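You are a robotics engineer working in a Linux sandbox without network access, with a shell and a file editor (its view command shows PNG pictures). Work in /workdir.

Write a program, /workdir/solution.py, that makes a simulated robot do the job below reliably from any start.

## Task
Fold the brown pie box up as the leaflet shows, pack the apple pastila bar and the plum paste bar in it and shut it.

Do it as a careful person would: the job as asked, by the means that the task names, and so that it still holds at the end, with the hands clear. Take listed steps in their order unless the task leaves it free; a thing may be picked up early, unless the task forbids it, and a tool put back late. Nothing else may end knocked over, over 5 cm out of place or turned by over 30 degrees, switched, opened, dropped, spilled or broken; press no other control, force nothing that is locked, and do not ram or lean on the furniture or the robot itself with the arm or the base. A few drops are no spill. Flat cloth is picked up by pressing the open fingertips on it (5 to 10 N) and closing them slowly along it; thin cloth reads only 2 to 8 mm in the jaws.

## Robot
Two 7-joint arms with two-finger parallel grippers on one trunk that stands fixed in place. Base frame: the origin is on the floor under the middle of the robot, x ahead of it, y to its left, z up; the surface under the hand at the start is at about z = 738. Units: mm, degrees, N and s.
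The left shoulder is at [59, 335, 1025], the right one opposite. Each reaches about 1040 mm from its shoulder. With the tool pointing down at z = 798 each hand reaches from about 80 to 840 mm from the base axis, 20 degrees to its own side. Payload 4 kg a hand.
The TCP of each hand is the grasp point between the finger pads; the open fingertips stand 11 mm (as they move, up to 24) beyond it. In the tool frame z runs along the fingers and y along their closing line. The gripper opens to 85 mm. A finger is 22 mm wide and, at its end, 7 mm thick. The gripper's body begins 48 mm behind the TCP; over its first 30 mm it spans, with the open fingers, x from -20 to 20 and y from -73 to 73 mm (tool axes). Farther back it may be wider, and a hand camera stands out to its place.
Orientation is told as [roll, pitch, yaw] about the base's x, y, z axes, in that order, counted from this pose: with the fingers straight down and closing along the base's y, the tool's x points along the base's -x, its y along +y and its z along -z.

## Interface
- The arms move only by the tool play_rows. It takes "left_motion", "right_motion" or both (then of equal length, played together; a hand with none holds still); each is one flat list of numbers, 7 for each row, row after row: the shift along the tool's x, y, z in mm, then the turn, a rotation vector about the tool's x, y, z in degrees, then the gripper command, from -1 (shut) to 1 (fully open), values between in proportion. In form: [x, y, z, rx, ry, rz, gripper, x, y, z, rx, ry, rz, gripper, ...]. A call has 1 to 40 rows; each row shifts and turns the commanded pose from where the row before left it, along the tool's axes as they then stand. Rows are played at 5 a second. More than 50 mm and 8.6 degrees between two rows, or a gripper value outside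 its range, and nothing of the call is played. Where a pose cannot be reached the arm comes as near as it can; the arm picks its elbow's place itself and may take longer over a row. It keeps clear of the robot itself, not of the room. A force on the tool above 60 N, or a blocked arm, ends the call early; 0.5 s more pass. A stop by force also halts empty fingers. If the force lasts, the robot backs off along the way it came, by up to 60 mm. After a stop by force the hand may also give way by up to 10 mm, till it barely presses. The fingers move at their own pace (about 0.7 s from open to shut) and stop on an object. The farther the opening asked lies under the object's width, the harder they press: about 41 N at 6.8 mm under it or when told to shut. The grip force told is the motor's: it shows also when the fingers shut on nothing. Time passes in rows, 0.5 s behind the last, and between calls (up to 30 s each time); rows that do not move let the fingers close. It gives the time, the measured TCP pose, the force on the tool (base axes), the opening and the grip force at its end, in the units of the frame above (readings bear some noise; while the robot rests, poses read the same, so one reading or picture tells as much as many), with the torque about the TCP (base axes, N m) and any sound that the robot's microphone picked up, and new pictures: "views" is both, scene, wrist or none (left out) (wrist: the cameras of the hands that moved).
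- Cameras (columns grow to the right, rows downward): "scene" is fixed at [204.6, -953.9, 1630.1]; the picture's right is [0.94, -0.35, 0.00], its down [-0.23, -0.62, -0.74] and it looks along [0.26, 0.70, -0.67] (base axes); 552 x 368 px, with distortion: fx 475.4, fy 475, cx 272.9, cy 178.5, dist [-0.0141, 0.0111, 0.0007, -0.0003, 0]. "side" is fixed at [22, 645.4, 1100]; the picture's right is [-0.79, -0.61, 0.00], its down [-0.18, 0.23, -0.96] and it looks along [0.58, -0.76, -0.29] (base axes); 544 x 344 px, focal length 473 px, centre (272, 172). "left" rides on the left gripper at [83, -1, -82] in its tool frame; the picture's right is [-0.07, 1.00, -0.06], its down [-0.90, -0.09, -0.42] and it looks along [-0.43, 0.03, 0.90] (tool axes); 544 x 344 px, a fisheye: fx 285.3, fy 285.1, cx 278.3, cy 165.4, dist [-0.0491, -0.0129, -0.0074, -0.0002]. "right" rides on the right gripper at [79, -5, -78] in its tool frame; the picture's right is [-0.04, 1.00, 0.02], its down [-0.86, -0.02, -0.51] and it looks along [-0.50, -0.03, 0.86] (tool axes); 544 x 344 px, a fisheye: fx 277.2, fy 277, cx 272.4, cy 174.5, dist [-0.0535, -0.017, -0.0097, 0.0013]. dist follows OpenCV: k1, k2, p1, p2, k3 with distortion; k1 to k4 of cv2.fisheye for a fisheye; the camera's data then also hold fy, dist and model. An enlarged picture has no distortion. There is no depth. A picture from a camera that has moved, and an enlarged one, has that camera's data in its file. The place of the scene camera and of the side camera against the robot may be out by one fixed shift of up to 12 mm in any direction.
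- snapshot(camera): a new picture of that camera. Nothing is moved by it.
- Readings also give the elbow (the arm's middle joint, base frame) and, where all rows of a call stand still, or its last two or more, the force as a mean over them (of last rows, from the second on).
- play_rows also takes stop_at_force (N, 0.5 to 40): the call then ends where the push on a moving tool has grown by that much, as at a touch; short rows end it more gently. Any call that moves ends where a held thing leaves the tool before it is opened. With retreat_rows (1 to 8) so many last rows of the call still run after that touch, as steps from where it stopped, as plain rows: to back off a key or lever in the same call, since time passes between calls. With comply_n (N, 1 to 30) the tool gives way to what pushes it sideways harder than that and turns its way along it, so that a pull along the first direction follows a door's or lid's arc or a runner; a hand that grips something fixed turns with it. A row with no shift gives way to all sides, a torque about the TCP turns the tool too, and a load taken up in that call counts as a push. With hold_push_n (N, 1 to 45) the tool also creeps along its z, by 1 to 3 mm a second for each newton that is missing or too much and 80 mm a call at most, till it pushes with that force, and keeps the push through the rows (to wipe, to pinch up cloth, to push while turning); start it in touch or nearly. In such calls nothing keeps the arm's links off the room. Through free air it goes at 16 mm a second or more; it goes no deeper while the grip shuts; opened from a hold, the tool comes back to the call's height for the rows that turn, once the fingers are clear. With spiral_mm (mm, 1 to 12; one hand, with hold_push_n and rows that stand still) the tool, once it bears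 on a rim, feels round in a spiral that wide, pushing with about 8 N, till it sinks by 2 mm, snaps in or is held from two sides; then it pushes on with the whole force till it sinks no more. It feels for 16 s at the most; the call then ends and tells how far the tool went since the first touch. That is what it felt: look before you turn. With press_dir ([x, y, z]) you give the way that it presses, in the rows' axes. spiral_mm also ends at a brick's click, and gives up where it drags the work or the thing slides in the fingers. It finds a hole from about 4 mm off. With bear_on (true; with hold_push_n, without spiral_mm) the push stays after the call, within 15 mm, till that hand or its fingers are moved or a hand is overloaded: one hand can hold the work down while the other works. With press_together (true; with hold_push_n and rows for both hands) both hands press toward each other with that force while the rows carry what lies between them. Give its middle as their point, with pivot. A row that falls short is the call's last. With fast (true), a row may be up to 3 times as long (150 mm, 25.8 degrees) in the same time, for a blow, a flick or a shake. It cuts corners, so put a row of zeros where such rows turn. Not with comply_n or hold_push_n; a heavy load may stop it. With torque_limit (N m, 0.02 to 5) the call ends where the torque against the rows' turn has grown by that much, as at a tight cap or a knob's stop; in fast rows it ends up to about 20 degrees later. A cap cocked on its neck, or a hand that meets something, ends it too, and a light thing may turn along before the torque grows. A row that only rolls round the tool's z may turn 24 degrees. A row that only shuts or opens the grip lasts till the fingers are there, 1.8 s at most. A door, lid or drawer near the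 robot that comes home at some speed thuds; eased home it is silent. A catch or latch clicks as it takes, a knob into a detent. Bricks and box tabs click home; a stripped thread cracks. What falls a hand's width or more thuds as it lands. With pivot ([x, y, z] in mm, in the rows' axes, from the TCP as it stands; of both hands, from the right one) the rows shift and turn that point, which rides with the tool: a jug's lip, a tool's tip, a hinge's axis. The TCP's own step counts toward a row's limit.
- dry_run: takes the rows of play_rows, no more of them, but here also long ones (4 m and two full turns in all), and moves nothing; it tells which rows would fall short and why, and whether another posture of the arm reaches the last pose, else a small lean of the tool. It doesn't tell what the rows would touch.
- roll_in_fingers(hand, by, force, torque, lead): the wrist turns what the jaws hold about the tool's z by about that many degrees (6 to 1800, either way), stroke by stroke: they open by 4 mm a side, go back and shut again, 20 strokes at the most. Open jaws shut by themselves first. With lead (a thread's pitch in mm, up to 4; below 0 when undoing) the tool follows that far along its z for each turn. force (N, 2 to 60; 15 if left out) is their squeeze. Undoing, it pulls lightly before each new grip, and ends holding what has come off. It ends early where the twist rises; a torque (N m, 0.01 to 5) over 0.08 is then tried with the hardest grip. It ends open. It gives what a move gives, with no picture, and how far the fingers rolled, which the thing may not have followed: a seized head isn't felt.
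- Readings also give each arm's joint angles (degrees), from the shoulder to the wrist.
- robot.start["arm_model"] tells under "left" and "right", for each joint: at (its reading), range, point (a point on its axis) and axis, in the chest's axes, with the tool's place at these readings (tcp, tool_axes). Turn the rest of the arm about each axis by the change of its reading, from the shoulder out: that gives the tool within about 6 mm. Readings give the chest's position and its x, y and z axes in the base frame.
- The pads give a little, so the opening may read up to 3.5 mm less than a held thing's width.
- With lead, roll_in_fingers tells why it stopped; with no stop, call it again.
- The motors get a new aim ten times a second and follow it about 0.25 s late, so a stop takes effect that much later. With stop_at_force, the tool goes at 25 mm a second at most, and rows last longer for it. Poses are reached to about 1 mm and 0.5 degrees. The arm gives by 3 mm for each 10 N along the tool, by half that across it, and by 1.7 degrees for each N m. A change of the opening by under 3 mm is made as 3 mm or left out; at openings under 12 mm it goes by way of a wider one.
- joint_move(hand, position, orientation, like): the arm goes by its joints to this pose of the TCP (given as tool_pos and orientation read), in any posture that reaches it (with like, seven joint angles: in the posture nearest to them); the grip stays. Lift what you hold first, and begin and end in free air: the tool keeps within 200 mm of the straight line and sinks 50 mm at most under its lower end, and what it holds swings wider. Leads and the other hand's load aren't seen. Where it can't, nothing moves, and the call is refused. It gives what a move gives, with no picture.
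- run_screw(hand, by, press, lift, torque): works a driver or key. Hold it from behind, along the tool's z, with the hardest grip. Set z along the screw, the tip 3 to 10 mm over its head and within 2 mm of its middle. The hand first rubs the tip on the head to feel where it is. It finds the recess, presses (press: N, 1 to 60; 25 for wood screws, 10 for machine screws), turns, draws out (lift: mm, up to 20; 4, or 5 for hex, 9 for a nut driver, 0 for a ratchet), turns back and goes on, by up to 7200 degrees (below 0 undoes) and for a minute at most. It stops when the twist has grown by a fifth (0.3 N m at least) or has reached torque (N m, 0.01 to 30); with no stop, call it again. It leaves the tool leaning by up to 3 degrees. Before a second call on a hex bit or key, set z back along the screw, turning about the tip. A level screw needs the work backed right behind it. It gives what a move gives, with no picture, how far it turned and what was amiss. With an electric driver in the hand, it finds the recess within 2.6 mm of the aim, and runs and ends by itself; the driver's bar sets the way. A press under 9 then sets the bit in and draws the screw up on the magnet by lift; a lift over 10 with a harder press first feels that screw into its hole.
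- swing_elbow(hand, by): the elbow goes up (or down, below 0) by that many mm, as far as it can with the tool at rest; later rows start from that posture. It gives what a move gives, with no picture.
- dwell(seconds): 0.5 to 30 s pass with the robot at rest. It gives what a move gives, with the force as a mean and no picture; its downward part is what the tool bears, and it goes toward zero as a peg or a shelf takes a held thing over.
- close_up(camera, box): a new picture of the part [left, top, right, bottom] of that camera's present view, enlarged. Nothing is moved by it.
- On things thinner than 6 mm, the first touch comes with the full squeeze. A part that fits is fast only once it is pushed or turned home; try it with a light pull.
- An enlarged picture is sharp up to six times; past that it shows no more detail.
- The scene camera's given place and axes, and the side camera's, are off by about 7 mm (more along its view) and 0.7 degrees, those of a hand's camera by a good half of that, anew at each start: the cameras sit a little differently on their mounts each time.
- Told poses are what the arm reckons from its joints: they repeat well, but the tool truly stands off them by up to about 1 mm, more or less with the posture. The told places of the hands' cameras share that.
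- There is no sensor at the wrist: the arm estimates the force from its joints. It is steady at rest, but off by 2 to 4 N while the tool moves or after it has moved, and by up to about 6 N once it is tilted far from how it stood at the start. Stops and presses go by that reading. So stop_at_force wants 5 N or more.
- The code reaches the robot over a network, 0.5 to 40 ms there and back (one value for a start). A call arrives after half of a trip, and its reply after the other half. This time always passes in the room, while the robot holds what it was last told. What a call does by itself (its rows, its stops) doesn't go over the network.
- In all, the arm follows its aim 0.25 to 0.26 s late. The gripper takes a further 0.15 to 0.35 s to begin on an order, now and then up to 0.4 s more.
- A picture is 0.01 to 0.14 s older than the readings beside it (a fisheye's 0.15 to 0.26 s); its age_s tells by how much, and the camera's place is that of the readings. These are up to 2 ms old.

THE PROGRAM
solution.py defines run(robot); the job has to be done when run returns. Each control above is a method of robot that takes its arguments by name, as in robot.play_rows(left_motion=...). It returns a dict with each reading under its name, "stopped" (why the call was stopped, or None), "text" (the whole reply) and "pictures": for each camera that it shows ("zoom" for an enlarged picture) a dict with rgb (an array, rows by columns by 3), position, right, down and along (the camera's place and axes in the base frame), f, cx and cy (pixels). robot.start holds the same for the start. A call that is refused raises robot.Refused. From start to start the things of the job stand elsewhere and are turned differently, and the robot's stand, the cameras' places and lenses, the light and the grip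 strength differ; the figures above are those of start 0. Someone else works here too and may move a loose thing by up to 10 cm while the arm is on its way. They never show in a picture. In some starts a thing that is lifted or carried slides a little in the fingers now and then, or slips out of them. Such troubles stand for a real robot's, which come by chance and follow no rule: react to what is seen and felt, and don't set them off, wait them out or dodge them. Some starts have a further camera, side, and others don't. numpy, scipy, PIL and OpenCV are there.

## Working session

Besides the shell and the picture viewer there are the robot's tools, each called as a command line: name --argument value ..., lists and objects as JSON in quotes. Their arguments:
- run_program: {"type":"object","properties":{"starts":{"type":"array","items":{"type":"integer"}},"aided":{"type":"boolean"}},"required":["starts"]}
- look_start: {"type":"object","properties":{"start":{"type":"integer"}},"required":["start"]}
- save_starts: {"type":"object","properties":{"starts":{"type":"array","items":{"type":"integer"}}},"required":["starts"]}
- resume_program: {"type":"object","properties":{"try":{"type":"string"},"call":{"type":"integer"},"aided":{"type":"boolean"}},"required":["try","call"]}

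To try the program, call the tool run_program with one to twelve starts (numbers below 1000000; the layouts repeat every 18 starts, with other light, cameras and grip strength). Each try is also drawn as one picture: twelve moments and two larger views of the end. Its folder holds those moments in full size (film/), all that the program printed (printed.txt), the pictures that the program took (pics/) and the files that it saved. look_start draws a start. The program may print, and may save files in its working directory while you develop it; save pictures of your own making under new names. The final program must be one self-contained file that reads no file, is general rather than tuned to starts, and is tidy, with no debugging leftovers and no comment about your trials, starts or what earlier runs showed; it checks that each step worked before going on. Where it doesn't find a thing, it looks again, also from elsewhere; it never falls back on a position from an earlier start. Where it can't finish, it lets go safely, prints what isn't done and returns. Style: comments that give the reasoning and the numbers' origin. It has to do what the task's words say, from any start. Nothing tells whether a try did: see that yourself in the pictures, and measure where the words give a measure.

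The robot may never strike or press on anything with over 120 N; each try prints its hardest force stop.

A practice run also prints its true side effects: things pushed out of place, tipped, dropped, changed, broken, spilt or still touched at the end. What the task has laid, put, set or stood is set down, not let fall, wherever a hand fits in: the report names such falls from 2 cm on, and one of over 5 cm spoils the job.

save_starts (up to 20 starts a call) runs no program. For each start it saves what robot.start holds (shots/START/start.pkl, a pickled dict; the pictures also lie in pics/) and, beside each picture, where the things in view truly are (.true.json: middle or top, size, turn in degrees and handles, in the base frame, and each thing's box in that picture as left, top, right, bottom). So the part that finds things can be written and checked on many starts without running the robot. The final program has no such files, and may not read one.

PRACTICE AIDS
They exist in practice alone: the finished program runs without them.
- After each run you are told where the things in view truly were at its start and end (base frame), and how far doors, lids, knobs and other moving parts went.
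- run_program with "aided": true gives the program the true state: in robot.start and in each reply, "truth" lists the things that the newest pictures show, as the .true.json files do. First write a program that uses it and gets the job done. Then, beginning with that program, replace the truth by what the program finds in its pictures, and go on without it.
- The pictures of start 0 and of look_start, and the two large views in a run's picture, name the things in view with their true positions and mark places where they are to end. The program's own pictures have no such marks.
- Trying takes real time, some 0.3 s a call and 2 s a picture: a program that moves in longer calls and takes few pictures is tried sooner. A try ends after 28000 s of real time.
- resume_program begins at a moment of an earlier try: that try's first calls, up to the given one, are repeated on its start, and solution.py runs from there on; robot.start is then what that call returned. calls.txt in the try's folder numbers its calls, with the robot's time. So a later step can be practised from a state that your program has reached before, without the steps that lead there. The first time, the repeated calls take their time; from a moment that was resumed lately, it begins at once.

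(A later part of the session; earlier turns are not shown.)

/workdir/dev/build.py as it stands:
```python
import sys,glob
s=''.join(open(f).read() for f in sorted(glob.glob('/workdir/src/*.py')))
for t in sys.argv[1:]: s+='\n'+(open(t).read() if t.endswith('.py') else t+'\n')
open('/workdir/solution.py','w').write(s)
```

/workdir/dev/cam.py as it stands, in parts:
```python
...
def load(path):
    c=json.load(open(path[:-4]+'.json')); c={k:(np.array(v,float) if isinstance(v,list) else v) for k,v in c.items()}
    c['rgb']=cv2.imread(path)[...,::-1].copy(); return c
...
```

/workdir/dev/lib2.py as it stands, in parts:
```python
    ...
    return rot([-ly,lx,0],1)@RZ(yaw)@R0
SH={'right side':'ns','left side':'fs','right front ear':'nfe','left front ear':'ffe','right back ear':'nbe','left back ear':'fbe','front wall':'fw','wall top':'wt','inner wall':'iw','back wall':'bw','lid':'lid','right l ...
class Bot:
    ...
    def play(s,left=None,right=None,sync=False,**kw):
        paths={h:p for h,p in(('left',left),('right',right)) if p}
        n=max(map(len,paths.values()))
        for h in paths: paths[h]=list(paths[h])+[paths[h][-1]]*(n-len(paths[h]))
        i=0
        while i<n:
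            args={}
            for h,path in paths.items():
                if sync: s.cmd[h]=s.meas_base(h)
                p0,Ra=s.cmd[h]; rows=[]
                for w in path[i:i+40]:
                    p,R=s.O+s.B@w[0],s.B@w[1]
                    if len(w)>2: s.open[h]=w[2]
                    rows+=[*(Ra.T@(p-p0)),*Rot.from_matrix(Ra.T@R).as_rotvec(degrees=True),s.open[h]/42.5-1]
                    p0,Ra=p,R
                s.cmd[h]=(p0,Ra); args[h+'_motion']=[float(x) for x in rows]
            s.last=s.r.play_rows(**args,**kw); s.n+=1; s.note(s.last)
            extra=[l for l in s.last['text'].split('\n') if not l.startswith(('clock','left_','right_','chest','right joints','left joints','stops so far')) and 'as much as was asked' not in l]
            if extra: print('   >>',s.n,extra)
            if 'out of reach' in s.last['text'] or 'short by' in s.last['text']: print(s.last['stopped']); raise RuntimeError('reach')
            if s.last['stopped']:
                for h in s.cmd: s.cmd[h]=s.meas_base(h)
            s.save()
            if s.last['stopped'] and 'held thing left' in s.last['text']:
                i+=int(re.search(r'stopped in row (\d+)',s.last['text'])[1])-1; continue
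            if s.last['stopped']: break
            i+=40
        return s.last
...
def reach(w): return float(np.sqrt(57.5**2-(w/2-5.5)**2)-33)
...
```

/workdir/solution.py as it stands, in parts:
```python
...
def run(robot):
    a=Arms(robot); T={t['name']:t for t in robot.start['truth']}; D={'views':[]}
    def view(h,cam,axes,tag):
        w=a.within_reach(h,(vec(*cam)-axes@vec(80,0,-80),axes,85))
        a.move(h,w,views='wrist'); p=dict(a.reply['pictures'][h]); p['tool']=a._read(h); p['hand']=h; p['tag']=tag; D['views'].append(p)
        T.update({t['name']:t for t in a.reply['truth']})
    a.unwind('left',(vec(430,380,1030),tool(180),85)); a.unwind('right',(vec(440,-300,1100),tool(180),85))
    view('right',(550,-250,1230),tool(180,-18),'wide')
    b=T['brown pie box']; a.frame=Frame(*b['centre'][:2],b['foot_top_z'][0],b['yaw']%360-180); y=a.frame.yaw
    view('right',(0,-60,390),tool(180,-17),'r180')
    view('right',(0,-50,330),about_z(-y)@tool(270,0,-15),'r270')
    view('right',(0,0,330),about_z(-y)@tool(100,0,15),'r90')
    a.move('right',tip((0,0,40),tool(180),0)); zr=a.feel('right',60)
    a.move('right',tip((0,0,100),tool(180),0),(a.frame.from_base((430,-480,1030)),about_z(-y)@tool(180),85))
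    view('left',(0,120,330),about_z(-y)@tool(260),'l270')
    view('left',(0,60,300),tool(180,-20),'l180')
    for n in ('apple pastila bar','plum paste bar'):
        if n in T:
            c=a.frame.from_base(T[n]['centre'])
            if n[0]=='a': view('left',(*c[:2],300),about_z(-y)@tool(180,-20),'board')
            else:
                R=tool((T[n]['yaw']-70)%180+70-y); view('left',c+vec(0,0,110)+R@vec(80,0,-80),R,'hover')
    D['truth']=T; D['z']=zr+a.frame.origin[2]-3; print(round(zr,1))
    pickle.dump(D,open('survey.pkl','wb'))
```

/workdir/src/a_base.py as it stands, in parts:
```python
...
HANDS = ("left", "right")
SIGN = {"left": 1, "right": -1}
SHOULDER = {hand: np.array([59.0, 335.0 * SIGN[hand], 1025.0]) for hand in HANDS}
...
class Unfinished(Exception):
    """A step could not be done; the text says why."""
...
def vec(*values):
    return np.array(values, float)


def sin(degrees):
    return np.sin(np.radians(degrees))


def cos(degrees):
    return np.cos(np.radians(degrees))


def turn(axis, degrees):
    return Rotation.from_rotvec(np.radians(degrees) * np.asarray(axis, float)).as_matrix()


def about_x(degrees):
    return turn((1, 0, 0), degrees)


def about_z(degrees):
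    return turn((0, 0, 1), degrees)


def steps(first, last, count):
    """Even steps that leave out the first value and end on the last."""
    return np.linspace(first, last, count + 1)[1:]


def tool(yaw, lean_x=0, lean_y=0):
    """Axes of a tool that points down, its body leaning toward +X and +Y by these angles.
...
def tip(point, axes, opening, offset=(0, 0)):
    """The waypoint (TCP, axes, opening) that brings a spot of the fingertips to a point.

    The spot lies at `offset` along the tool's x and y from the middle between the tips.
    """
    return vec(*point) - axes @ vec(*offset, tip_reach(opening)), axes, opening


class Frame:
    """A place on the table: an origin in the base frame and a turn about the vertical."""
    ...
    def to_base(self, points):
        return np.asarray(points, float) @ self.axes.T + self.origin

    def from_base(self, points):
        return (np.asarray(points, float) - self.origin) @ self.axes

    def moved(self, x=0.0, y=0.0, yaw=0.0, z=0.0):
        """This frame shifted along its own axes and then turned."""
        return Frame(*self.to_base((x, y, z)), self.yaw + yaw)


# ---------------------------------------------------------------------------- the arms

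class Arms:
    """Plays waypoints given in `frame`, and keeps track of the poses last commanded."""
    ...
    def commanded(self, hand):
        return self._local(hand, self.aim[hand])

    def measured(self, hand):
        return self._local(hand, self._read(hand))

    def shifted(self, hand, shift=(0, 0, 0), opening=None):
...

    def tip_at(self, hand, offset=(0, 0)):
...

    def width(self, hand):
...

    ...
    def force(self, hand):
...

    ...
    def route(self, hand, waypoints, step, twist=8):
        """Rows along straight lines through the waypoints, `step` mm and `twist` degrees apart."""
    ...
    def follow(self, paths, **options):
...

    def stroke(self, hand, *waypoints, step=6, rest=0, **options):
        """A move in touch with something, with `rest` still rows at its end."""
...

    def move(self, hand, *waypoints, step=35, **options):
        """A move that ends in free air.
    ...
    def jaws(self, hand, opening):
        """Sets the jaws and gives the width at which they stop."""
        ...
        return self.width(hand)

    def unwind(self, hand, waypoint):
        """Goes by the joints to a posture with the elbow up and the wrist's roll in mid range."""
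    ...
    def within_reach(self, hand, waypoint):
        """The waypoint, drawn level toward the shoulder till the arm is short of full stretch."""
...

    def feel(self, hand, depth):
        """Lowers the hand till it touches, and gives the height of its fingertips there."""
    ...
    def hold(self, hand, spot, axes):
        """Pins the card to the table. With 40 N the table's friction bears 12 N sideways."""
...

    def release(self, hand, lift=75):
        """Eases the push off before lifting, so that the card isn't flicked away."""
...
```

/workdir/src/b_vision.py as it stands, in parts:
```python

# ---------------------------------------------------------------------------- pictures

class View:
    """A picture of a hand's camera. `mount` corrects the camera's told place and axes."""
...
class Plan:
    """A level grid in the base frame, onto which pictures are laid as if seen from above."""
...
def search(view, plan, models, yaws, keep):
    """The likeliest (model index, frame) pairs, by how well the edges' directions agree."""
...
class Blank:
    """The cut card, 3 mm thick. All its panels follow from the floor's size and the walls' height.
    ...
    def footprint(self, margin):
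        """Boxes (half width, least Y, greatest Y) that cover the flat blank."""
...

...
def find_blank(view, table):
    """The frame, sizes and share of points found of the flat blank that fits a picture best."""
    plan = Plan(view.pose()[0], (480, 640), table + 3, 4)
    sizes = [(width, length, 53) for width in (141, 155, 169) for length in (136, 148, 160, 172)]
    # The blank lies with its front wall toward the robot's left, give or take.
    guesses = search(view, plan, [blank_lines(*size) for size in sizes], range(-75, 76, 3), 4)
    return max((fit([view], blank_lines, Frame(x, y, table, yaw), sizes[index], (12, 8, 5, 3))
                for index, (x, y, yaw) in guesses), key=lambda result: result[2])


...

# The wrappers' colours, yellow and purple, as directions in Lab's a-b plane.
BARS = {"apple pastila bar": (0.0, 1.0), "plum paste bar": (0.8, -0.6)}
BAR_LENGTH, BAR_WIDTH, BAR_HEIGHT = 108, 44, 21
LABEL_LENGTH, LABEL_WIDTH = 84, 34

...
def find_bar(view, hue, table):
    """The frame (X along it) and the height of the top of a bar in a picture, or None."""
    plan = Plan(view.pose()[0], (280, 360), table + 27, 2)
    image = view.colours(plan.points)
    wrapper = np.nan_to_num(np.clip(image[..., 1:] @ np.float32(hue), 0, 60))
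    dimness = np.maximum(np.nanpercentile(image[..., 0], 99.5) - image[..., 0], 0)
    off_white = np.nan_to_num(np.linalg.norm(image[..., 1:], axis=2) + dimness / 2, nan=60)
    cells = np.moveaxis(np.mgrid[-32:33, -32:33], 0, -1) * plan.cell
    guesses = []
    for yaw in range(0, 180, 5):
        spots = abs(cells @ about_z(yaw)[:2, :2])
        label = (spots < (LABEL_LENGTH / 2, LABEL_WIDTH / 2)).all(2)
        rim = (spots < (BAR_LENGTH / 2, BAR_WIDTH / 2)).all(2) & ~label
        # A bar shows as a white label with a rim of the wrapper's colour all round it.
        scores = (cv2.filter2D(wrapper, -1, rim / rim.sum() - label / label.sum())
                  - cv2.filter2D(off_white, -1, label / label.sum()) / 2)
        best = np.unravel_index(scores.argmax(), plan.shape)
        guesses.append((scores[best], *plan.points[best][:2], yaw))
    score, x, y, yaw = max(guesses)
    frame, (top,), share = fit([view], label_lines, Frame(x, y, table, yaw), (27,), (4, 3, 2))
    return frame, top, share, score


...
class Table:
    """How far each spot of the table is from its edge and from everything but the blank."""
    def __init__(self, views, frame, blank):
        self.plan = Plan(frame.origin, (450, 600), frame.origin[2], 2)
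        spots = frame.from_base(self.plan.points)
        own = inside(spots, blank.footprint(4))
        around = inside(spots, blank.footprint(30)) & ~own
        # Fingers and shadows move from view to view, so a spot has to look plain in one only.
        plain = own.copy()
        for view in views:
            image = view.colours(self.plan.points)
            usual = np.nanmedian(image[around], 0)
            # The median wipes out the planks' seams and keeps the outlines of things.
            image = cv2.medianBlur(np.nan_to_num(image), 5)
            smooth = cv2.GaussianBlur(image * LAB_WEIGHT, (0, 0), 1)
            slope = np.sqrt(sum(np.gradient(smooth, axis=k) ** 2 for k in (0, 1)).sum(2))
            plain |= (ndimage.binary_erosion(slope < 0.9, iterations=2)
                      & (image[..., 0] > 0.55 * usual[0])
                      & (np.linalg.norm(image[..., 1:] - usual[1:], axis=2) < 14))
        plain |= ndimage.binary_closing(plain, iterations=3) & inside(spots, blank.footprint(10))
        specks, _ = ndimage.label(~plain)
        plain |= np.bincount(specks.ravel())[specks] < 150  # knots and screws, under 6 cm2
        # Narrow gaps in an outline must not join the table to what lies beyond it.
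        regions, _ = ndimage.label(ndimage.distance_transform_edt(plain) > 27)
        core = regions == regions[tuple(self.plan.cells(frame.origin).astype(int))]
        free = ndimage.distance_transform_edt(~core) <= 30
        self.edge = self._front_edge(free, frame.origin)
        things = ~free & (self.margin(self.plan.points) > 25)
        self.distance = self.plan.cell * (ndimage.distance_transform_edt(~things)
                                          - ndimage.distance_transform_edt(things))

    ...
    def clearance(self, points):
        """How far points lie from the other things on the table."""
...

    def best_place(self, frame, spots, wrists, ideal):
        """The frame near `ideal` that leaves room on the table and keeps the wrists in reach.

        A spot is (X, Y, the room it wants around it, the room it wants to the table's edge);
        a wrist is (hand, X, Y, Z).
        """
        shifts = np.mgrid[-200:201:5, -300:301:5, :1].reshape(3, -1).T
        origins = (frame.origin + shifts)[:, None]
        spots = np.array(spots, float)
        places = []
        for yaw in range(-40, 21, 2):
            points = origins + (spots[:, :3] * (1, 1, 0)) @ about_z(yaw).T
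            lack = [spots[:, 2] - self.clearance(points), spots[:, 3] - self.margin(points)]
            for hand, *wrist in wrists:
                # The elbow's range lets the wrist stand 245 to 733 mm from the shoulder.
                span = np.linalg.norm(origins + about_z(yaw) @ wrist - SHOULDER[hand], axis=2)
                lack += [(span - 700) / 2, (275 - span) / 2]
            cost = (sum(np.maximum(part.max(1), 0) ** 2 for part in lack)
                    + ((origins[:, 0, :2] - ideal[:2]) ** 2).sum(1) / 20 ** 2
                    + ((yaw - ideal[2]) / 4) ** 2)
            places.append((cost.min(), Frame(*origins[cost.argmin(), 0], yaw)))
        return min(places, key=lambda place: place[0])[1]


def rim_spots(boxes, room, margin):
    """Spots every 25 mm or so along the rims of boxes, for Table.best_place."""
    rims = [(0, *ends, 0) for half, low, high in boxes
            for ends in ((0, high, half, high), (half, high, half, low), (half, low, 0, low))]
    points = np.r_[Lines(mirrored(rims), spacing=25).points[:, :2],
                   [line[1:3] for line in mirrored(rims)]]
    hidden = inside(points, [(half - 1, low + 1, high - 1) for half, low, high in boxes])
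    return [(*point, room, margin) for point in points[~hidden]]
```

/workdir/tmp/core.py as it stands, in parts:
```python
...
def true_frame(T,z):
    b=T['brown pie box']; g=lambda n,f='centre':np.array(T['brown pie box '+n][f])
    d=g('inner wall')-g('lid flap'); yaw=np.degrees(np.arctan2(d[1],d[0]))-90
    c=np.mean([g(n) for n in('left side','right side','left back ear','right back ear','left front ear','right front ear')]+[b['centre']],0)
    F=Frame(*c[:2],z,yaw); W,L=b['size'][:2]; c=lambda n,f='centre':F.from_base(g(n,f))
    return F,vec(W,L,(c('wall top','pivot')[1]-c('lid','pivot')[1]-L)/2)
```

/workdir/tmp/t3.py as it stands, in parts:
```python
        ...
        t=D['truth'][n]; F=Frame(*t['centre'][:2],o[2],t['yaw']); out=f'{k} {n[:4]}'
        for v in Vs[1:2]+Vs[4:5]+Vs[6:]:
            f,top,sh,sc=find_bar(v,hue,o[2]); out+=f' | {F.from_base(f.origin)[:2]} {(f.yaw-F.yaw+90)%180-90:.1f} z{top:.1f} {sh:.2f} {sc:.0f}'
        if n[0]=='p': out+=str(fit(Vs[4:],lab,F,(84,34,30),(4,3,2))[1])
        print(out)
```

```bash
cd /workdir && python3 - <<'E'
s=open('src/b_vision.py').read()
s=s.replace("LABEL_LENGTH, LABEL_WIDTH = 84, 34","LABEL_LENGTH, LABEL_WIDTH = 78, 33.8").replace("(27,), (4, 3, 2))","(27,), (6, 4, 2))")
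s=s.replace('''# The wrappers' colours, yellow and purple, as directions in Lab's a-b plane.
BARS = {"apple pastila bar": (0.0, 1.0), "plum paste bar": (0.8, -0.6)}''','''# Weights for Lab's a and b under which a wrapper, yellow or purple, reads 60 or more.
BARS = {"apple pastila bar": (0.0, 1.1), "plum paste bar": (1.8, -1.2)}''')
open('src/b_vision.py','w').write(s)
E
cd tmp && sed -i 's/(84,34,30)/(78,34,30)/; s/Vs\[1:2\]+Vs\[4:5\]+Vs\[6:\]/Vs[0:1]+Vs[6:]/' t3.py && python3 t3.py
```

```text
0 appl | [  16.9 -907.1] 21.9 z-112.0 0.00 -3 | [0.1 5.9] 0.2 z29.6 0.71 33 | [1.  0.5] 0.5 z30.9 1.00 37
0 plum | [  52.8 -813.1] 30.3 z59.3 0.15 -2 | [-0.6  0.2] 0.2 z32.9 1.00 45 | [0.6 1.2] 0.2 z32.0 1.00 41[79.  34.3 29.6]
4 appl | [667.1 678.6] -70.3 z-90.5 0.07 13 | [-0.5  6.1] -0.5 z27.1 0.82 40 | [5. 5.] -0.3 z48.7 0.86 41
4 plum | [-588.7 -348.6] 33.5 z46.0 0.07 0 | [ 0.3 -0.3] -0.3 z29.6 1.00 44 | [1.8 0.7] -0.3 z30.7 1.00 51[79.9 34.3 28.5]
5 appl | [  7.1 973.6] -6.7 z-42.2 0.20 -7 | [-0.6 -6.6] 0.5 z30.7 0.64 44 | [ 0.9 -1.4] 0.0 z29.1 1.00 44
5 plum | [-357.2 -813.9] 27.2 z-355.4 0.00 -10 | [2.  0.6] 0.0 z31.6 1.00 47 | [1.3 2.4] -0.1 z30.9 1.00 48[77.5 34.4 27.6]
10 appl | [4.6 2.4] 0.4 z24.7 1.00 19 | [1.1 6.4] 0.4 z26.0 0.71 30 | [0.6 0.5] 0.7 z29.8 1.00 35
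10 plum | [-4.9  0.7] -0.1 z37.5 1.00 34 | [1.  0.5] 0.1 z28.7 1.00 28 | [0.4 0.2] 0.1 z30.0 1.00 40[78.4 33.8 28.5]
11 appl | [501.3 249.8] -4.5 z-16.4 0.39 5 | [ 0.7 -4.9] 0.6 z28.8 0.64 39 | [-2.6  5.8] 0.5 z49.4 0.86 42
11 plum | [-178.7 -119.2] -19.0 z12.7 0.25 -3 | [-0.3  1.1] 0.2 z30.6 1.00 47 | [0.9 0.6] 0.3 z29.8 1.00 45[78.2 34.3 27.7]
13 appl | [70.  66.7] 29.5 z-30.7 0.11 3 | [0.1 5. ] -0.6 z28.2 0.71 21 | [ 0.7 -0.9] -0.2 z30.0 0.86 16
13 plum | [ -58.7 -821.9] 46.1 z-78.1 0.21 -4 | [-0.4 -0.7] 0.4 z31.6 1.00 32 | [ 0.6 -0.2] 0.4 z30.7 1.00 36[78.3 33.8 30.6]
6 appl | [ 3.  -4.8] 0.3 z33.8 0.64 37 | [ 2.7 -5.7] 0.3 z27.5 0.64 40 | [11.  6.] 0.2 z47.2 0.86 42
6 plum | [ 5.1 -0.8] 0.2 z38.2 1.00 37 | [ 1.8 -0.8] 0.3 z27.8 1.00 42 | [-0.1 -1.5] 0.4 z28.1 1.00 46[78.2 33.7 28.3]
7 appl | [ 0.7 -0.5] 0.1 z31.4 0.64 25 | [0.1 6. ] -0.3 z27.9 0.64 33 | [-0.3 -0.6] 0.2 z30.7 1.00 45
7 plum | [-3.5 -0.2] -0.0 z37.9 1.00 35 | [0.  1.2] 0.0 z30.3 1.00 43 | [-0.2  0.2] 0.2 z30.7 1.00 51[78.6 33.8 29.8]
8 appl | [1.7 1.7] -0.3 z34.8 0.64 22 | [ 0.9 -4.8] -0.3 z31.2 0.64 36 | [-4.5  3.6] -0.2 z50.2 0.86 41
8 plum | [-0.8 -0.6] -0.7 z31.7 1.00 36 | [ 0.1 -0.7] -0.2 z31.1 1.00 46 | [ 0.3 -0. ] -0.1 z31.4 1.00 47[78.  33.6 31.8]
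```

```bash
cd /workdir && sed -i 's/(27,), (6, 4, 2))/(27,), (3, 2.5, 2))/' src/b_vision.py && cd tmp && sed -i 's/Vs\[0:1\]+Vs\[6:\]/Vs[6:]/; /if n\[0\]==/d' t3.py && python3 t3.py
```

```text
0 appl | [0.1 0.4] 0.5 z31.2 1.00 33 | [1.  0.5] 0.5 z30.9 1.00 37
0 plum | [-0.6  0.2] 0.2 z32.9 1.00 45 | [0.6 1.2] 0.2 z32.0 1.00 41
4 appl | [-0.5  0.1] -0.4 z28.2 1.00 40 | [-2.1 -1.2] -0.4 z30.0 1.00 41
4 plum | [ 0.3 -0.3] -0.3 z29.6 1.00 44 | [1.8 0.7] -0.3 z30.7 1.00 51
5 appl | [-0.7 -1.6] 0.3 z31.0 1.00 44 | [ 0.9 -1.4] -0.0 z29.1 1.00 44
5 plum | [2.  0.6] 0.0 z31.6 1.00 47 | [1.3 2.4] -0.1 z30.9 1.00 48
10 appl | [1.2 0.7] 0.5 z27.7 1.00 30 | [0.6 0.5] 0.7 z29.8 1.00 35
10 plum | [1.  0.5] 0.1 z28.7 1.00 28 | [0.4 0.2] 0.1 z30.0 1.00 40
11 appl | [0.6 0.4] 0.5 z28.4 1.00 39 | [-0.3  0.1] 0.5 z28.8 1.00 42
11 plum | [-0.3  1.1] 0.2 z30.6 1.00 47 | [0.9 0.6] 0.3 z29.8 1.00 45
13 appl | [ 0.1 -0.6] -0.3 z30.3 1.00 21 | [ 0.6 -1.1] -0.2 z29.5 0.89 16
13 plum | [-0.4 -0.7] 0.4 z31.6 1.00 32 | [ 0.6 -0.2] 0.4 z30.7 1.00 36
6 appl | [ 2.7 -0.5] 0.3 z26.8 1.00 40 | [ 0.8 -1.7] 0.2 z27.8 1.00 42
6 plum | [ 1.8 -0.8] 0.3 z27.8 1.00 42 | [-0.1 -1.5] 0.4 z28.1 1.00 46
7 appl | [0.1 0.4] 0.1 z29.0 1.00 33 | [-0.3 -0.6] 0.2 z30.7 1.00 45
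7 plum | [0.  1.2] 0.0 z30.3 1.00 43 | [-0.2  0.2] 0.2 z30.7 1.00 51
8 appl | [0.9 0.1] -0.2 z30.8 1.00 36 | [ 0.9 -0.7] -0.1 z31.3 1.00 41
8 plum | [ 0.1 -0.7] -0.2 z31.1 1.00 46 | [ 0.3 -0. ] -0.1 z31.4 1.00 47
```

```bash
cd /workdir && python3 - <<'E'
s=open('src/b_vision.py').read()
s=s.replace('''    frame, (top,), share = fit([view], label_lines, Frame(x, y, table, yaw), (27,), (3, 2.5, 2))
    return frame, top, share, score
''','''    if score < 10:
        return None
    # The label's size in the picture tells how high it lies.
    frame, (top,), share = fit([view], label_lines, Frame(x, y, table, yaw), (27,), (3, 2.5, 2))
    return (frame, top) if share > 0.75 and 12 < top < 50 else None
''')
open('src/b_vision.py','w').write(s)
E
cat > src/c_job.py <<'E'


# ---------------------------------------------------------------------------- the job

EYE = vec(80, 0, -80)  # a hand's camera in its tool frame
PARKED = {"left": (430, 380, 1030), "right": (430, -480, 1030)}  # base frame
# The left hand works far from its shoulder; leaning toward the robot gives it reach.
UPRIGHT = tool(180, -12)
TILT = 28  # tipping the tray forward by this much makes room for a hand under the lid


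def backward(angle):
    """The direction of a panel of the back wall's chain that is raised by this angle."""
    return vec(0, -cos(angle), sin(angle))


def forward(angle):
    """The direction of a panel of the front wall's chain that is raised by this angle."""
    return vec(0, cos(angle), sin(angle))


class Job(Arms):
    def __init__(self, robot):
        super().__init__(robot)
        self.mounts = {hand: np.zeros(6) for hand in HANDS}
        self.blank = self.table = self.board = None

    # ------------------------------------------------------------------------ looking

    def look(self, hand, eye, axes):
        """A picture taken with the hand's camera at `eye`; the tool's axes are the base's."""
        axes = self.frame.axes.T @ axes
        waypoint = self.within_reach(hand, (vec(*eye) - axes @ EYE, axes, 85))
        self.move(hand, waypoint, views="wrist")
        return View(self.reply["pictures"][hand], hand, self.mounts[hand])

    def park(self, hand):
        self.move(hand, (self.frame.from_base(PARKED[hand]), self.frame.axes.T @ tool(180), 85))

    def locate(self, hand, lines, eye):
        """Moves the frame to where the box's lines are seen, looking from up to three places."""
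        def refit(frame):
            return fit([view], lambda: lines, frame, spans=(12, 6, 3, 2.5))

        for shift in (0, 0, 0), (-40, 60 * SIGN[hand], 80), (60, 0, 140):
            view = self.look(hand, vec(*eye) + shift, self.frame.axes @ tool(180, -18))
            fits = [refit(self.frame)]
            if fits[0][2] < 0.7:  # someone may have moved it
                table = self.frame.origin[2]
                plan = Plan(self.frame.origin, (320, 520), table + lines[0][5], 4)
                yaws = self.frame.yaw + np.arange(-45, 46, 3)
                fits += [refit(Frame(x, y, table, yaw))
                         for _, (x, y, yaw) in search(view, plan, [lines], yaws, 3)]
            frame, _, share = max(fits, key=lambda result: result[2])
            if share > 0.5:
                self.frame = frame
                return
        raise Unfinished("the box can't be found again")

    def locate_lid(self):
        self.locate("right", self.blank.lines("lid"), (10, -self.blank.front - 70, 300))

    def survey(self):
        """Finds the blank, its sizes, the table's height and the room around it."""
        self.unwind("left", (vec(*PARKED["left"]), tool(180), 85))
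        self.unwind("right", (vec(440, -300, 1100), tool(180), 85))
        for eye in (550, -220, 1280), (540, -30, 1280), (500, -400, 1280), (640, -200, 1230):
            views = [self.look("right", eye, tool(180, -24))]
            frame, sizes, share = find_blank(views[0], 738)
            if share > 0.5:
                break
        else:
            raise Unfinished("the flat box can't be found")
        # Pictures with the cameras turned different ways tell how they sit on their mounts.
        self.frame = frame
        views += [self.look("right", (0, -50, 330), tool(270, 0, -15)),
                  self.look("right", (0, 0, 330), tool(100, 0, 15)),
                  self.look("right", (0, -60, 390), frame.axes @ tool(180, -17))]
        self.park("right")
        views += [self.look("left", (0, 120, 330), tool(260)),
                  self.look("left", (0, 60, 300), frame.axes @ tool(180, -20)),
                  self.look("left", (0, 70, 230), tool(110, -8, 22))]
        self.park("left")
        self.move("right", tip((0, 0, 200), tool(180), 0), tip((0, 0, 35), tool(180), 0))
        frame = frame.moved(z=self.feel("right", 60) - 3)
        self.move("right", self.shifted("right", (0, 0, 80)))
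        frame, sizes, _ = fit(views[3:4], blank_lines, frame, sizes, (14, 8, 4))
        frame, sizes, share = fit(views, blank_lines, frame, sizes, (14, 10, 6, 4, 2.5, 2.5), True)
        if share < 0.6:
            raise Unfinished("the pictures of the flat box don't agree")
        self.frame, self.blank = frame, Blank(*sizes)
        self.table = Table(views, frame, self.blank)
        self.board = frame.origin + (30, 370, 0)  # where the search for the bars begins

    # ------------------------------------------------------------------------ the tray

    def place_blank(self):
        """Slides the blank to where both hands can work round it, and pins it there."""
        blank, outer = self.blank, self.blank.side + self.blank.height + 15
        spots = rim_spots(blank.footprint(0), 12, -25)
        # The fingers that lift the walls come down on the table beside them.
        fingers = [(outer, -22, 28, 0), (-outer, -22, 28, 8), (0, blank.front_end + 15, 28, 8)]
        wrists = [("right", outer, blank.front + 40, 400), ("right", -outer, -22, 333),
                  ("left", -70, blank.front, 400)]
        goal = self.table.best_place(self.frame, spots + fingers, wrists, (540, -210, -12))
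        for _ in range(5):
            self.locate("right", blank.lines("front", "sides", "lid"), (10, -60, 340))
            if self.frame.near(goal, 8, 2):
                self.park("right")
                if self.pin_with_left((0, blank.front - 33)):
                    return
                self.park("left")
                continue
            # Rubber holds card better than the table does, so open fingers take it along.
            grip = tip((0, 0, 6), tool(180), 85)
            self.move("right", tip((0, 0, 80), tool(180), 85), grip)
            way = [self.carried(grip, frame) for frame in self.table.way(self.frame, goal, spots)]
            self.follow({"right": [grip] * 8 + way + way[-1:] * 2}, hold_push_n=12)
            self.move("right", self.shifted("right", (0, 0, 15)), self.shifted("right", (0, 0, 90)))
        raise Unfinished("the flat box can't be slid into reach")

    def carried(self, waypoint, frame):
        """Where a hand that holds the box must go to bring the box to `frame`."""
        position, axes, opening = waypoint
        return (self.frame.from_base(frame.to_base(position)),
                about_z(frame.yaw - self.frame.yaw) @ axes, opening)

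    def pin_with_left(self, spot):
        """Pins the card, leaning out of the right hand's way; lets go if it isn't on the spot."""
        self.hold("left", spot, tool(180, 0, 30))
        self.locate_lid()
        if np.linalg.norm(self.tip_at("left")[:2] - spot) < 14 and self.force("left")[2] > 25:
            return True
        self.release("left")
        return False

    def lift_edge(self, hand, crease, outward, length, axes, angle):
        """Starts a flat panel's crease; says whether the panel came along.

        The shut fingers stand on the table and push on the panel's cut edge, toward the crease.
        Friction then carries the edge up with them as they swing about the crease.
        """
        crease, outward = vec(*crease), vec(*outward)
        back = (0, -7 * np.sign(outward @ axes[:, 1]))

        def at(out, z):
            return tip(crease + outward * out + (0, 0, z), axes, 0, back)

        def reached():
            point = self.tip_at(hand, back) - crease
            return point @ outward, point[2]

        self.move(hand, at(length + 9, 100), at(length + 9, 9))
        self.stroke(hand, at(length + 9, -2), step=3, rest=1)
        table = reached()[1]
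        self.stroke(hand, at(length - 8, table - 2), step=3, rest=1)
        radius = reached()[0]
        swing = [at(length - 8 + radius * (cos(a) - 1), table + radius * sin(a))
                 for a in (0, 0, *range(0, angle + 1, 3))]
        self.follow({hand: swing}, hold_push_n=11, press_dir=(-outward @ axes).tolist())
        out, z = reached()
        self.move(hand, at(length + 14, table + 22), step=6)
        return np.hypot(out, z - table) > length - 8

    def fold_side(self, side):
        """Folds a side wall (-1 the near one) right over, so that it springs back to upright."""
        height, axes = self.blank.height, tool(90)
        crease = vec(side * self.blank.side, self.blank.front - 105, 0)

        def at(out, z):
            return tip(crease + (side * out, 0, z), axes, 0, (0, 7 * side))

        def behind(*angles):
            return [at((height - 15) * cos(a) + 1.5 * sin(a),
                       (height - 15) * sin(a) + 1.5 * (1 - cos(a))) for a in angles]

        for _ in range(3):
            if self.lift_edge("right", crease, (side, 0, 0), height, axes, 36):
                break
            self.move("right", self.shifted("right", (0, 0, 80)))
            self.locate_lid()
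        else:
            raise Unfinished("a side wall can't be lifted")
        # The edge now stands clear of the table, and the step on a finger's back takes it higher.
        self.stroke("right", at(height + 6, 2), at(height - 6, 2),
                    *[at(height * cos(a) - 5, height * sin(a) - 7) for a in range(10, 61, 5)])
        self.stroke("right", at(height + 9, 20), at(height + 9, 3), at(height - 2, 3),
                    at(0.69 * height, 0.34 * height), at(0.38 * height, 0.59 * height),
                    at(6, height - 16), *behind(*range(100, 151, 10)))
        # From 140 degrees on the ears bear on the table and bend back, which takes force.
        self.follow({"right": behind(154, 158, 162, 165, *[168] * 9)}, hold_push_n=24)
        folded = self.tip_at("right")[2] > 8
        self.move("right", *behind(160, 140, 120, 100, 80), at(25, 100), step=10)
        if not folded:
            raise Unfinished("a side wall slipped from the finger")
        self.locate_lid()

    def fold_ear(self, side, end):
        """Pinches an ear of an upright side wall (end 1 is the front) and turns it inward."""
        height, way = self.blank.height, side * end
        up = vec(side * sin(4), 0, cos(4))
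        foot = vec(side * self.blank.side, end * self.blank.ear_crease, 1.5)

        def at(angle, z, opening):
            swing = turn(up, way * angle)
            return tip(foot + up * z + swing @ (0, 40 * end, 0),
                       swing @ tool(180 - 90 * way, 4 * side), opening)

        low, high = height - 28, height + 30
        # Folding the side wall has left the ear bent outward by 20 to 40 degrees.
        for first in -26, -50, 5:
            self.move("right", at(first, high, 60))
            self.stroke("right", at(first, low, 60), step=15)
            self.follow({"right": [at(first, low, opening) for opening in (40, 24, 12, 0, 0, 0)]})
            if self.width("right") > 1.2:
                break
            self.stroke("right", at(first, low, 30), at(first, high, 30), step=15)
        else:
            raise Unfinished("an ear can't be pinched")
        angles = [*steps(first, 150, 25), *[150] * 26, *steps(150, 90, 8)]
        self.follow({"right": [at(angle, low, 0) for angle in angles]})
        held = self.width("right") > 1.2
        self.jaws("right", 28)
        self.move("right", at(90, high, 28), step=15)
        if not held:
            raise Unfinished("an ear slipped from the fingers")

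    def fold_sides(self):
        for side in -1, 1:
            self.fold_side(side)

    def fold_ears(self):
        for side in 1, -1:
            self.fold_ear(side, -1)
        # The front ears swing through the place where the left hand holds the floor.
        self.release("left")
        for _ in range(3):
            self.locate_lid()
            if self.pin_with_left((20, self.blank.front_end - 20)):
                break
        else:
            raise Unfinished("the box can't be held down")
        for side in -1, 1:
            self.fold_ear(side, 1)

    def raise_front(self):
        """Creases the top of the front wall, and then its foot, while the right hand holds."""
        front, height = self.blank.front, self.blank.height
        self.hold("right", (0, 52 - front), tool(90, 0, -27))
        self.release("left")
        crease, lines = vec(0, front + height + 3.5, 0), self.blank.lines("front")
        for _ in range(3):
            self.locate("left", lines, (20, front + height + 20, 230))
            if self.lift_edge("left", crease, (0, 1, 0), height + 0.5, UPRIGHT, 45):
                break
        else:
            raise Unfinished("the inner wall can't be lifted")

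        def pad(out, z, axes=tool(180, -12, 10), opening=70):
            return tip(crease + (0, out, z), axes, opening, (0, -opening / 2))

        def pinch(angle, opening):
            point = (0, front, 0.62 * height) + height * forward(angle) + 7 * forward(45 + angle / 2)
            return tip(point, UPRIGHT, opening)

        # The outer finger's pad scoops the inner wall up till it stands between the jaws.
        self.move("left", pad(height + 10, 30))
        self.stroke("left", pad(height + 10, 1.5), step=10)
        self.stroke("left", *[pad((height - 3) * cos(a), 1.5 + (height - 1) * (sin(a) - sin(8)))
                              for a in range(8, 60, 5)],
                    pad(14, 0.72 * height), pad(4, 0.72 * height), step=5)
        self.follow({"left": [pad(4, 0.72 * height, UPRIGHT, opening)
                              for opening in (70, 60, 50, 40, 30, 20, 12, 3)][:0]
                     + self.route("left", [pad(4, 0.72 * height, UPRIGHT, opening)
                                           for opening in (70, 60, 50, 40, 30, 20, 12, 3)], 20)
                     + [pinch(0, 0)] * 4})
        if not 1.2 < self.width("left") < 6:
            raise Unfinished("the inner wall can't be pinched")
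        self.stroke("left", *[pinch(angle, 0) for angle in range(5, 61, 5)], rest=20)
        self.stroke("left", *[pinch(angle, 0) for angle in range(55, 34, -5)])
        self.jaws("left", 50)
        self.move("left", self.shifted("left", (0, 10, 55)), step=15)

    def roll_inner_wall(self):
        """Rolls the inner wall over the front ears and presses its tabs into the floor's slots."""
        front, height = self.blank.front, self.blank.height

        def inner_finger(point, lean, opening):
            return tip(vec(0, front, 0) + point, tool(180, -12, lean), opening, (0, opening / 2))

        def rolled(wall, roll, lean):
            """The inner finger bears on the inner wall; late on, the outer one backs the front."""
            point = ((0, 0, 1.5) + height * forward(wall) + 7 * forward(wall + roll / 2)
                     + 0.655 * height * forward(wall + roll) + 1.5 * forward(wall + roll - 90))
            span = (point @ forward(wall + 90) + 2.5) / cos(lean + wall - 90)
            return inner_finger(point, lean, span if roll > 110 else 70)

        self.move("left", inner_finger((0, 1.9 * height, 2.2 * height), 10, 70),
                  inner_finger((0, 1.9 * height, 1.2 * height), 10, 70), step=15)
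        self.stroke("left", *[rolled(*state) for state in (
            (45, 35, 10), (70, 50, 15), (78, 80, 25), (80, 105, 25), (82, 120, 22), (85, 135, 14),
            (88, 150, 6), (90, 160, 0), (90, 170, 0))], step=4)
        self.follow({"left": [self.front_grip(opening) for opening in [13] * 4 + [9] * 4 + [0] * 4]})
        if not 8 < self.width("left") < 12.5:  # three layers of card
            raise Unfinished("the inner wall doesn't lie against the ears")
        self.jaws("left", 40)
        self.move("left", self.shifted("left", (0, 0, 55)), step=12)
        for x, push in (0, 20), (30, 30), (-30, 30):
            self.move("left", tip((x, front - 6, height + 25), UPRIGHT, 0))
            self.stroke("left", tip((x, front - 6, height + 10), UPRIGHT, 0))
            self.follow({"left": [self.commanded("left")] * 12}, hold_push_n=push,
                        press_dir=(-UPRIGHT[2]).tolist())
            self.move("left", self.shifted("left", (0, 0, 35)))
            if self.heard.count("click") >= 2:
                return
        raise Unfinished("the inner wall's tabs haven't clicked home")

    def front_grip(self, opening):
        return tip((0, self.blank.front - 3.5, self.blank.height - 34), UPRIGHT, opening)

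    # ------------------------------------------------------------------------ the lid

    def lid_point(self, wall, lid, along):
        """A point in the lid's middle plane, with the back wall and the lid folded so far."""
        return (vec(0, -self.blank.front, 1.5) + self.blank.height * backward(wall)
                + along * backward(wall + lid))

    def tipped(self, waypoint, angle):
        """A waypoint that goes with the tray as that tips about its front edge."""
        edge, swing = vec(0, self.blank.front + 1.5, 0), about_x(-angle)
        return edge + swing @ (waypoint[0] - edge), swing @ waypoint[1], waypoint[2]

    def wing_grip(self, side, wall, angle, opening, away=0):
        """The jaws astride a wing, coming along its crease from the lid's free end."""
        swing = turn(backward(wall), side * angle)
        crease = self.lid_point(wall, 0, self.blank.lid - 42 + away)
        return tip(crease + (side * self.blank.wing_crease, 0, 0) + swing @ (side * 27, 0, 0),
                   swing @ about_x(90 - wall) @ tool(180), opening)

    def flap_grip(self, wall, angle, opening, away=0):
        point = (self.lid_point(wall, 0, self.blank.lid)
                 + (self.blank.flap - 24 + away) * backward(wall + angle))
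        return tip(point, about_x(90 - wall - angle) @ tool(180), opening)

    def lid_push(self, wall, lid, part, into=0, tilt=0):
        """The shut fingers on the lid's outer face, `part` of its length from its crease."""
        angle = wall + lid
        point = self.lid_point(wall, lid, part * self.blank.lid) + (into - 1.5) * backward(angle + 90)
        point[1] += np.clip(lid / 25, 0, 2)  # keeps the back wall pressed against the ears
        return tip(point, about_x(max(104 - angle, 35 + tilt)) @ tool(270), 0,
                   (11 if angle + tilt < 145 else -11, 0))

    def take_tray(self):
        """Takes the tray by its front wall and slides it to where the lid has room."""
        blank = self.blank
        grip = self.front_grip(0)
        self.move("left", (grip[0] + (0, 0, 55), UPRIGHT, 40))
        self.stroke("left", (grip[0], UPRIGHT, 40), step=15)
        if not 8 < self.jaws("left", 0) < 12.5:
            raise Unfinished("the front wall can't be pinched")
        self.release("right", 100)
        spots = rim_spots([(blank.side + 3, blank.back_end, blank.front + 3), blank.footprint(0)[2]],
                          30, 0)
        wrists = [("right", 0, blank.back_end - 230, 400), ("left", -70, blank.front - 110, 400)]
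        goal = self.table.best_place(self.frame, spots + [(0, blank.front + 50, 45, 0)], wrists,
                                     (540, -130, -14))
        self.stroke("left", *[self.carried(grip, frame)
                              for frame in self.table.way(self.frame, goal, spots)], step=12, rest=2)
        self.frame = goal
        self.locate_lid()

    def crease_lid(self):
        """Creases the back wall, the wings and the flap while the left hand holds the tray."""
        blank, grip = self.blank, self.commanded("left")
        down = np.linspace(TILT, 0, 12)
        sag = 34  # where the creased back wall stays under the lid's weight

        def both(tilts, waypoints):
            self.follow({"left": [self.tipped(grip, tilt) for tilt in tilts],
                         "right": [self.tipped(*pair) for pair in zip(waypoints, tilts)]})

        def tipped_wing(*state):
            return self.tipped(self.wing_grip(*state), TILT)

        def pinch(place, away, what):
            self.move("right", place(85, away), step=25)
            self.stroke("right", place(85, 0), step=25)
            self.follow({"right": [place(opening, 0) for opening in (60, 30, 0, 0, 0)]})
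            if not 1.2 < self.width("right") < 6:
                raise Unfinished(what + " can't be pinched")

        self.move("right", tip((-110, blank.back_end - 35, 260), tool(180, 0, -62), 85))
        self.follow({"left": [self.tipped(grip, tilt) for tilt in down[::-1]]})
        pinch(lambda *jaws: tipped_wing(-1, -3, 0, *jaws), 110, "the lid")
        both(down, [self.wing_grip(-1, TILT - tilt, 0, 0) for tilt in down])
        self.follow({"right": [self.wing_grip(-1, wall, 0, 0) for wall in steps(TILT, 88, 12)]})
        both(down[::-1], [self.wing_grip(-1, wall, 0, 0) for wall in np.linspace(88, sag, 12)])
        for side in -1, 1:
            if side == 1:
                pinch(lambda *jaws: tipped_wing(1, sag, 0, *jaws), 110, "a wing")
            self.follow({"right": [tipped_wing(side, sag, angle, 0) for angle in
                                   (*steps(0, 102, 14), *[102] * 18, *steps(102, 56, 7))]})
            self.jaws("right", 40)
            self.move("right", tipped_wing(side, sag, 56, 40, 110), step=25)
        # The flap is left half creased: springing against the front wall, it holds the lid shut.
        pinch(lambda *jaws: self.tipped(self.flap_grip(sag, 0, *jaws), TILT), 45, "the flap")
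        states = steps((TILT, sag, 0), (0, 1, 100), 20)
        both(states[:, 0], [self.flap_grip(wall, angle, 0) for _, wall, angle in states])
        self.follow({"right": [self.flap_grip(1, angle, 0)
                               for angle in (*[100] * 12, *steps(100, 55, 7))]})
        self.jaws("right", 24)
        self.move("right", self.flap_grip(1, 55, 24, 70), step=20)

    def square_wings(self):
        """Lays each wing flat on the lid, from where it springs back to square."""
        blank = self.blank
        radius = blank.wing - 12
        for side in 1, -1:
            def at(out, z):
                point = self.lid_point(0, 0, 72) + (side * (blank.wing_crease + out), 0, z)
                return tip(point, tool(90), 0, (0, 7 * side))

            def behind(*angles):
                return [at(radius * cos(a) + 1.5 * sin(a), radius * sin(a) - 1.5 * cos(a))
                        for a in angles]

            self.move("right", at(blank.wing, 90), at(blank.wing, 0.36 * blank.wing))
            self.stroke("right", at(0.5 * blank.wing, 0.48 * blank.wing), at(6, radius - 4),
                        *behind(100, 115, 130, 145, 160, 176), at(-radius - 2, -1), rest=3)
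            self.move("right", *behind(135, 115, 90), at(20, 50), at(20, 90), step=10)

    def raise_back(self):
        """Creases the back wall for good and leaves the lid leaning open."""
        blank, grip = self.blank, self.commanded("left")
        down = np.linspace(TILT, 0, 12)
        self.move("right", tip((-60, blank.back_end - 40, 120), tool(180, 0, -40), 0),
                  tip((0, blank.back_end - 20, 100), tool(270, 0, -70), 0))
        self.follow({"left": [self.tipped(grip, tilt) for tilt in down[::-1]]})
        self.stroke("right", self.tipped(self.lid_push(-2, 0, 0.46, -14, TILT), TILT),
                    self.tipped(self.lid_push(0, 0, 0.46, 0, TILT), TILT), step=20)
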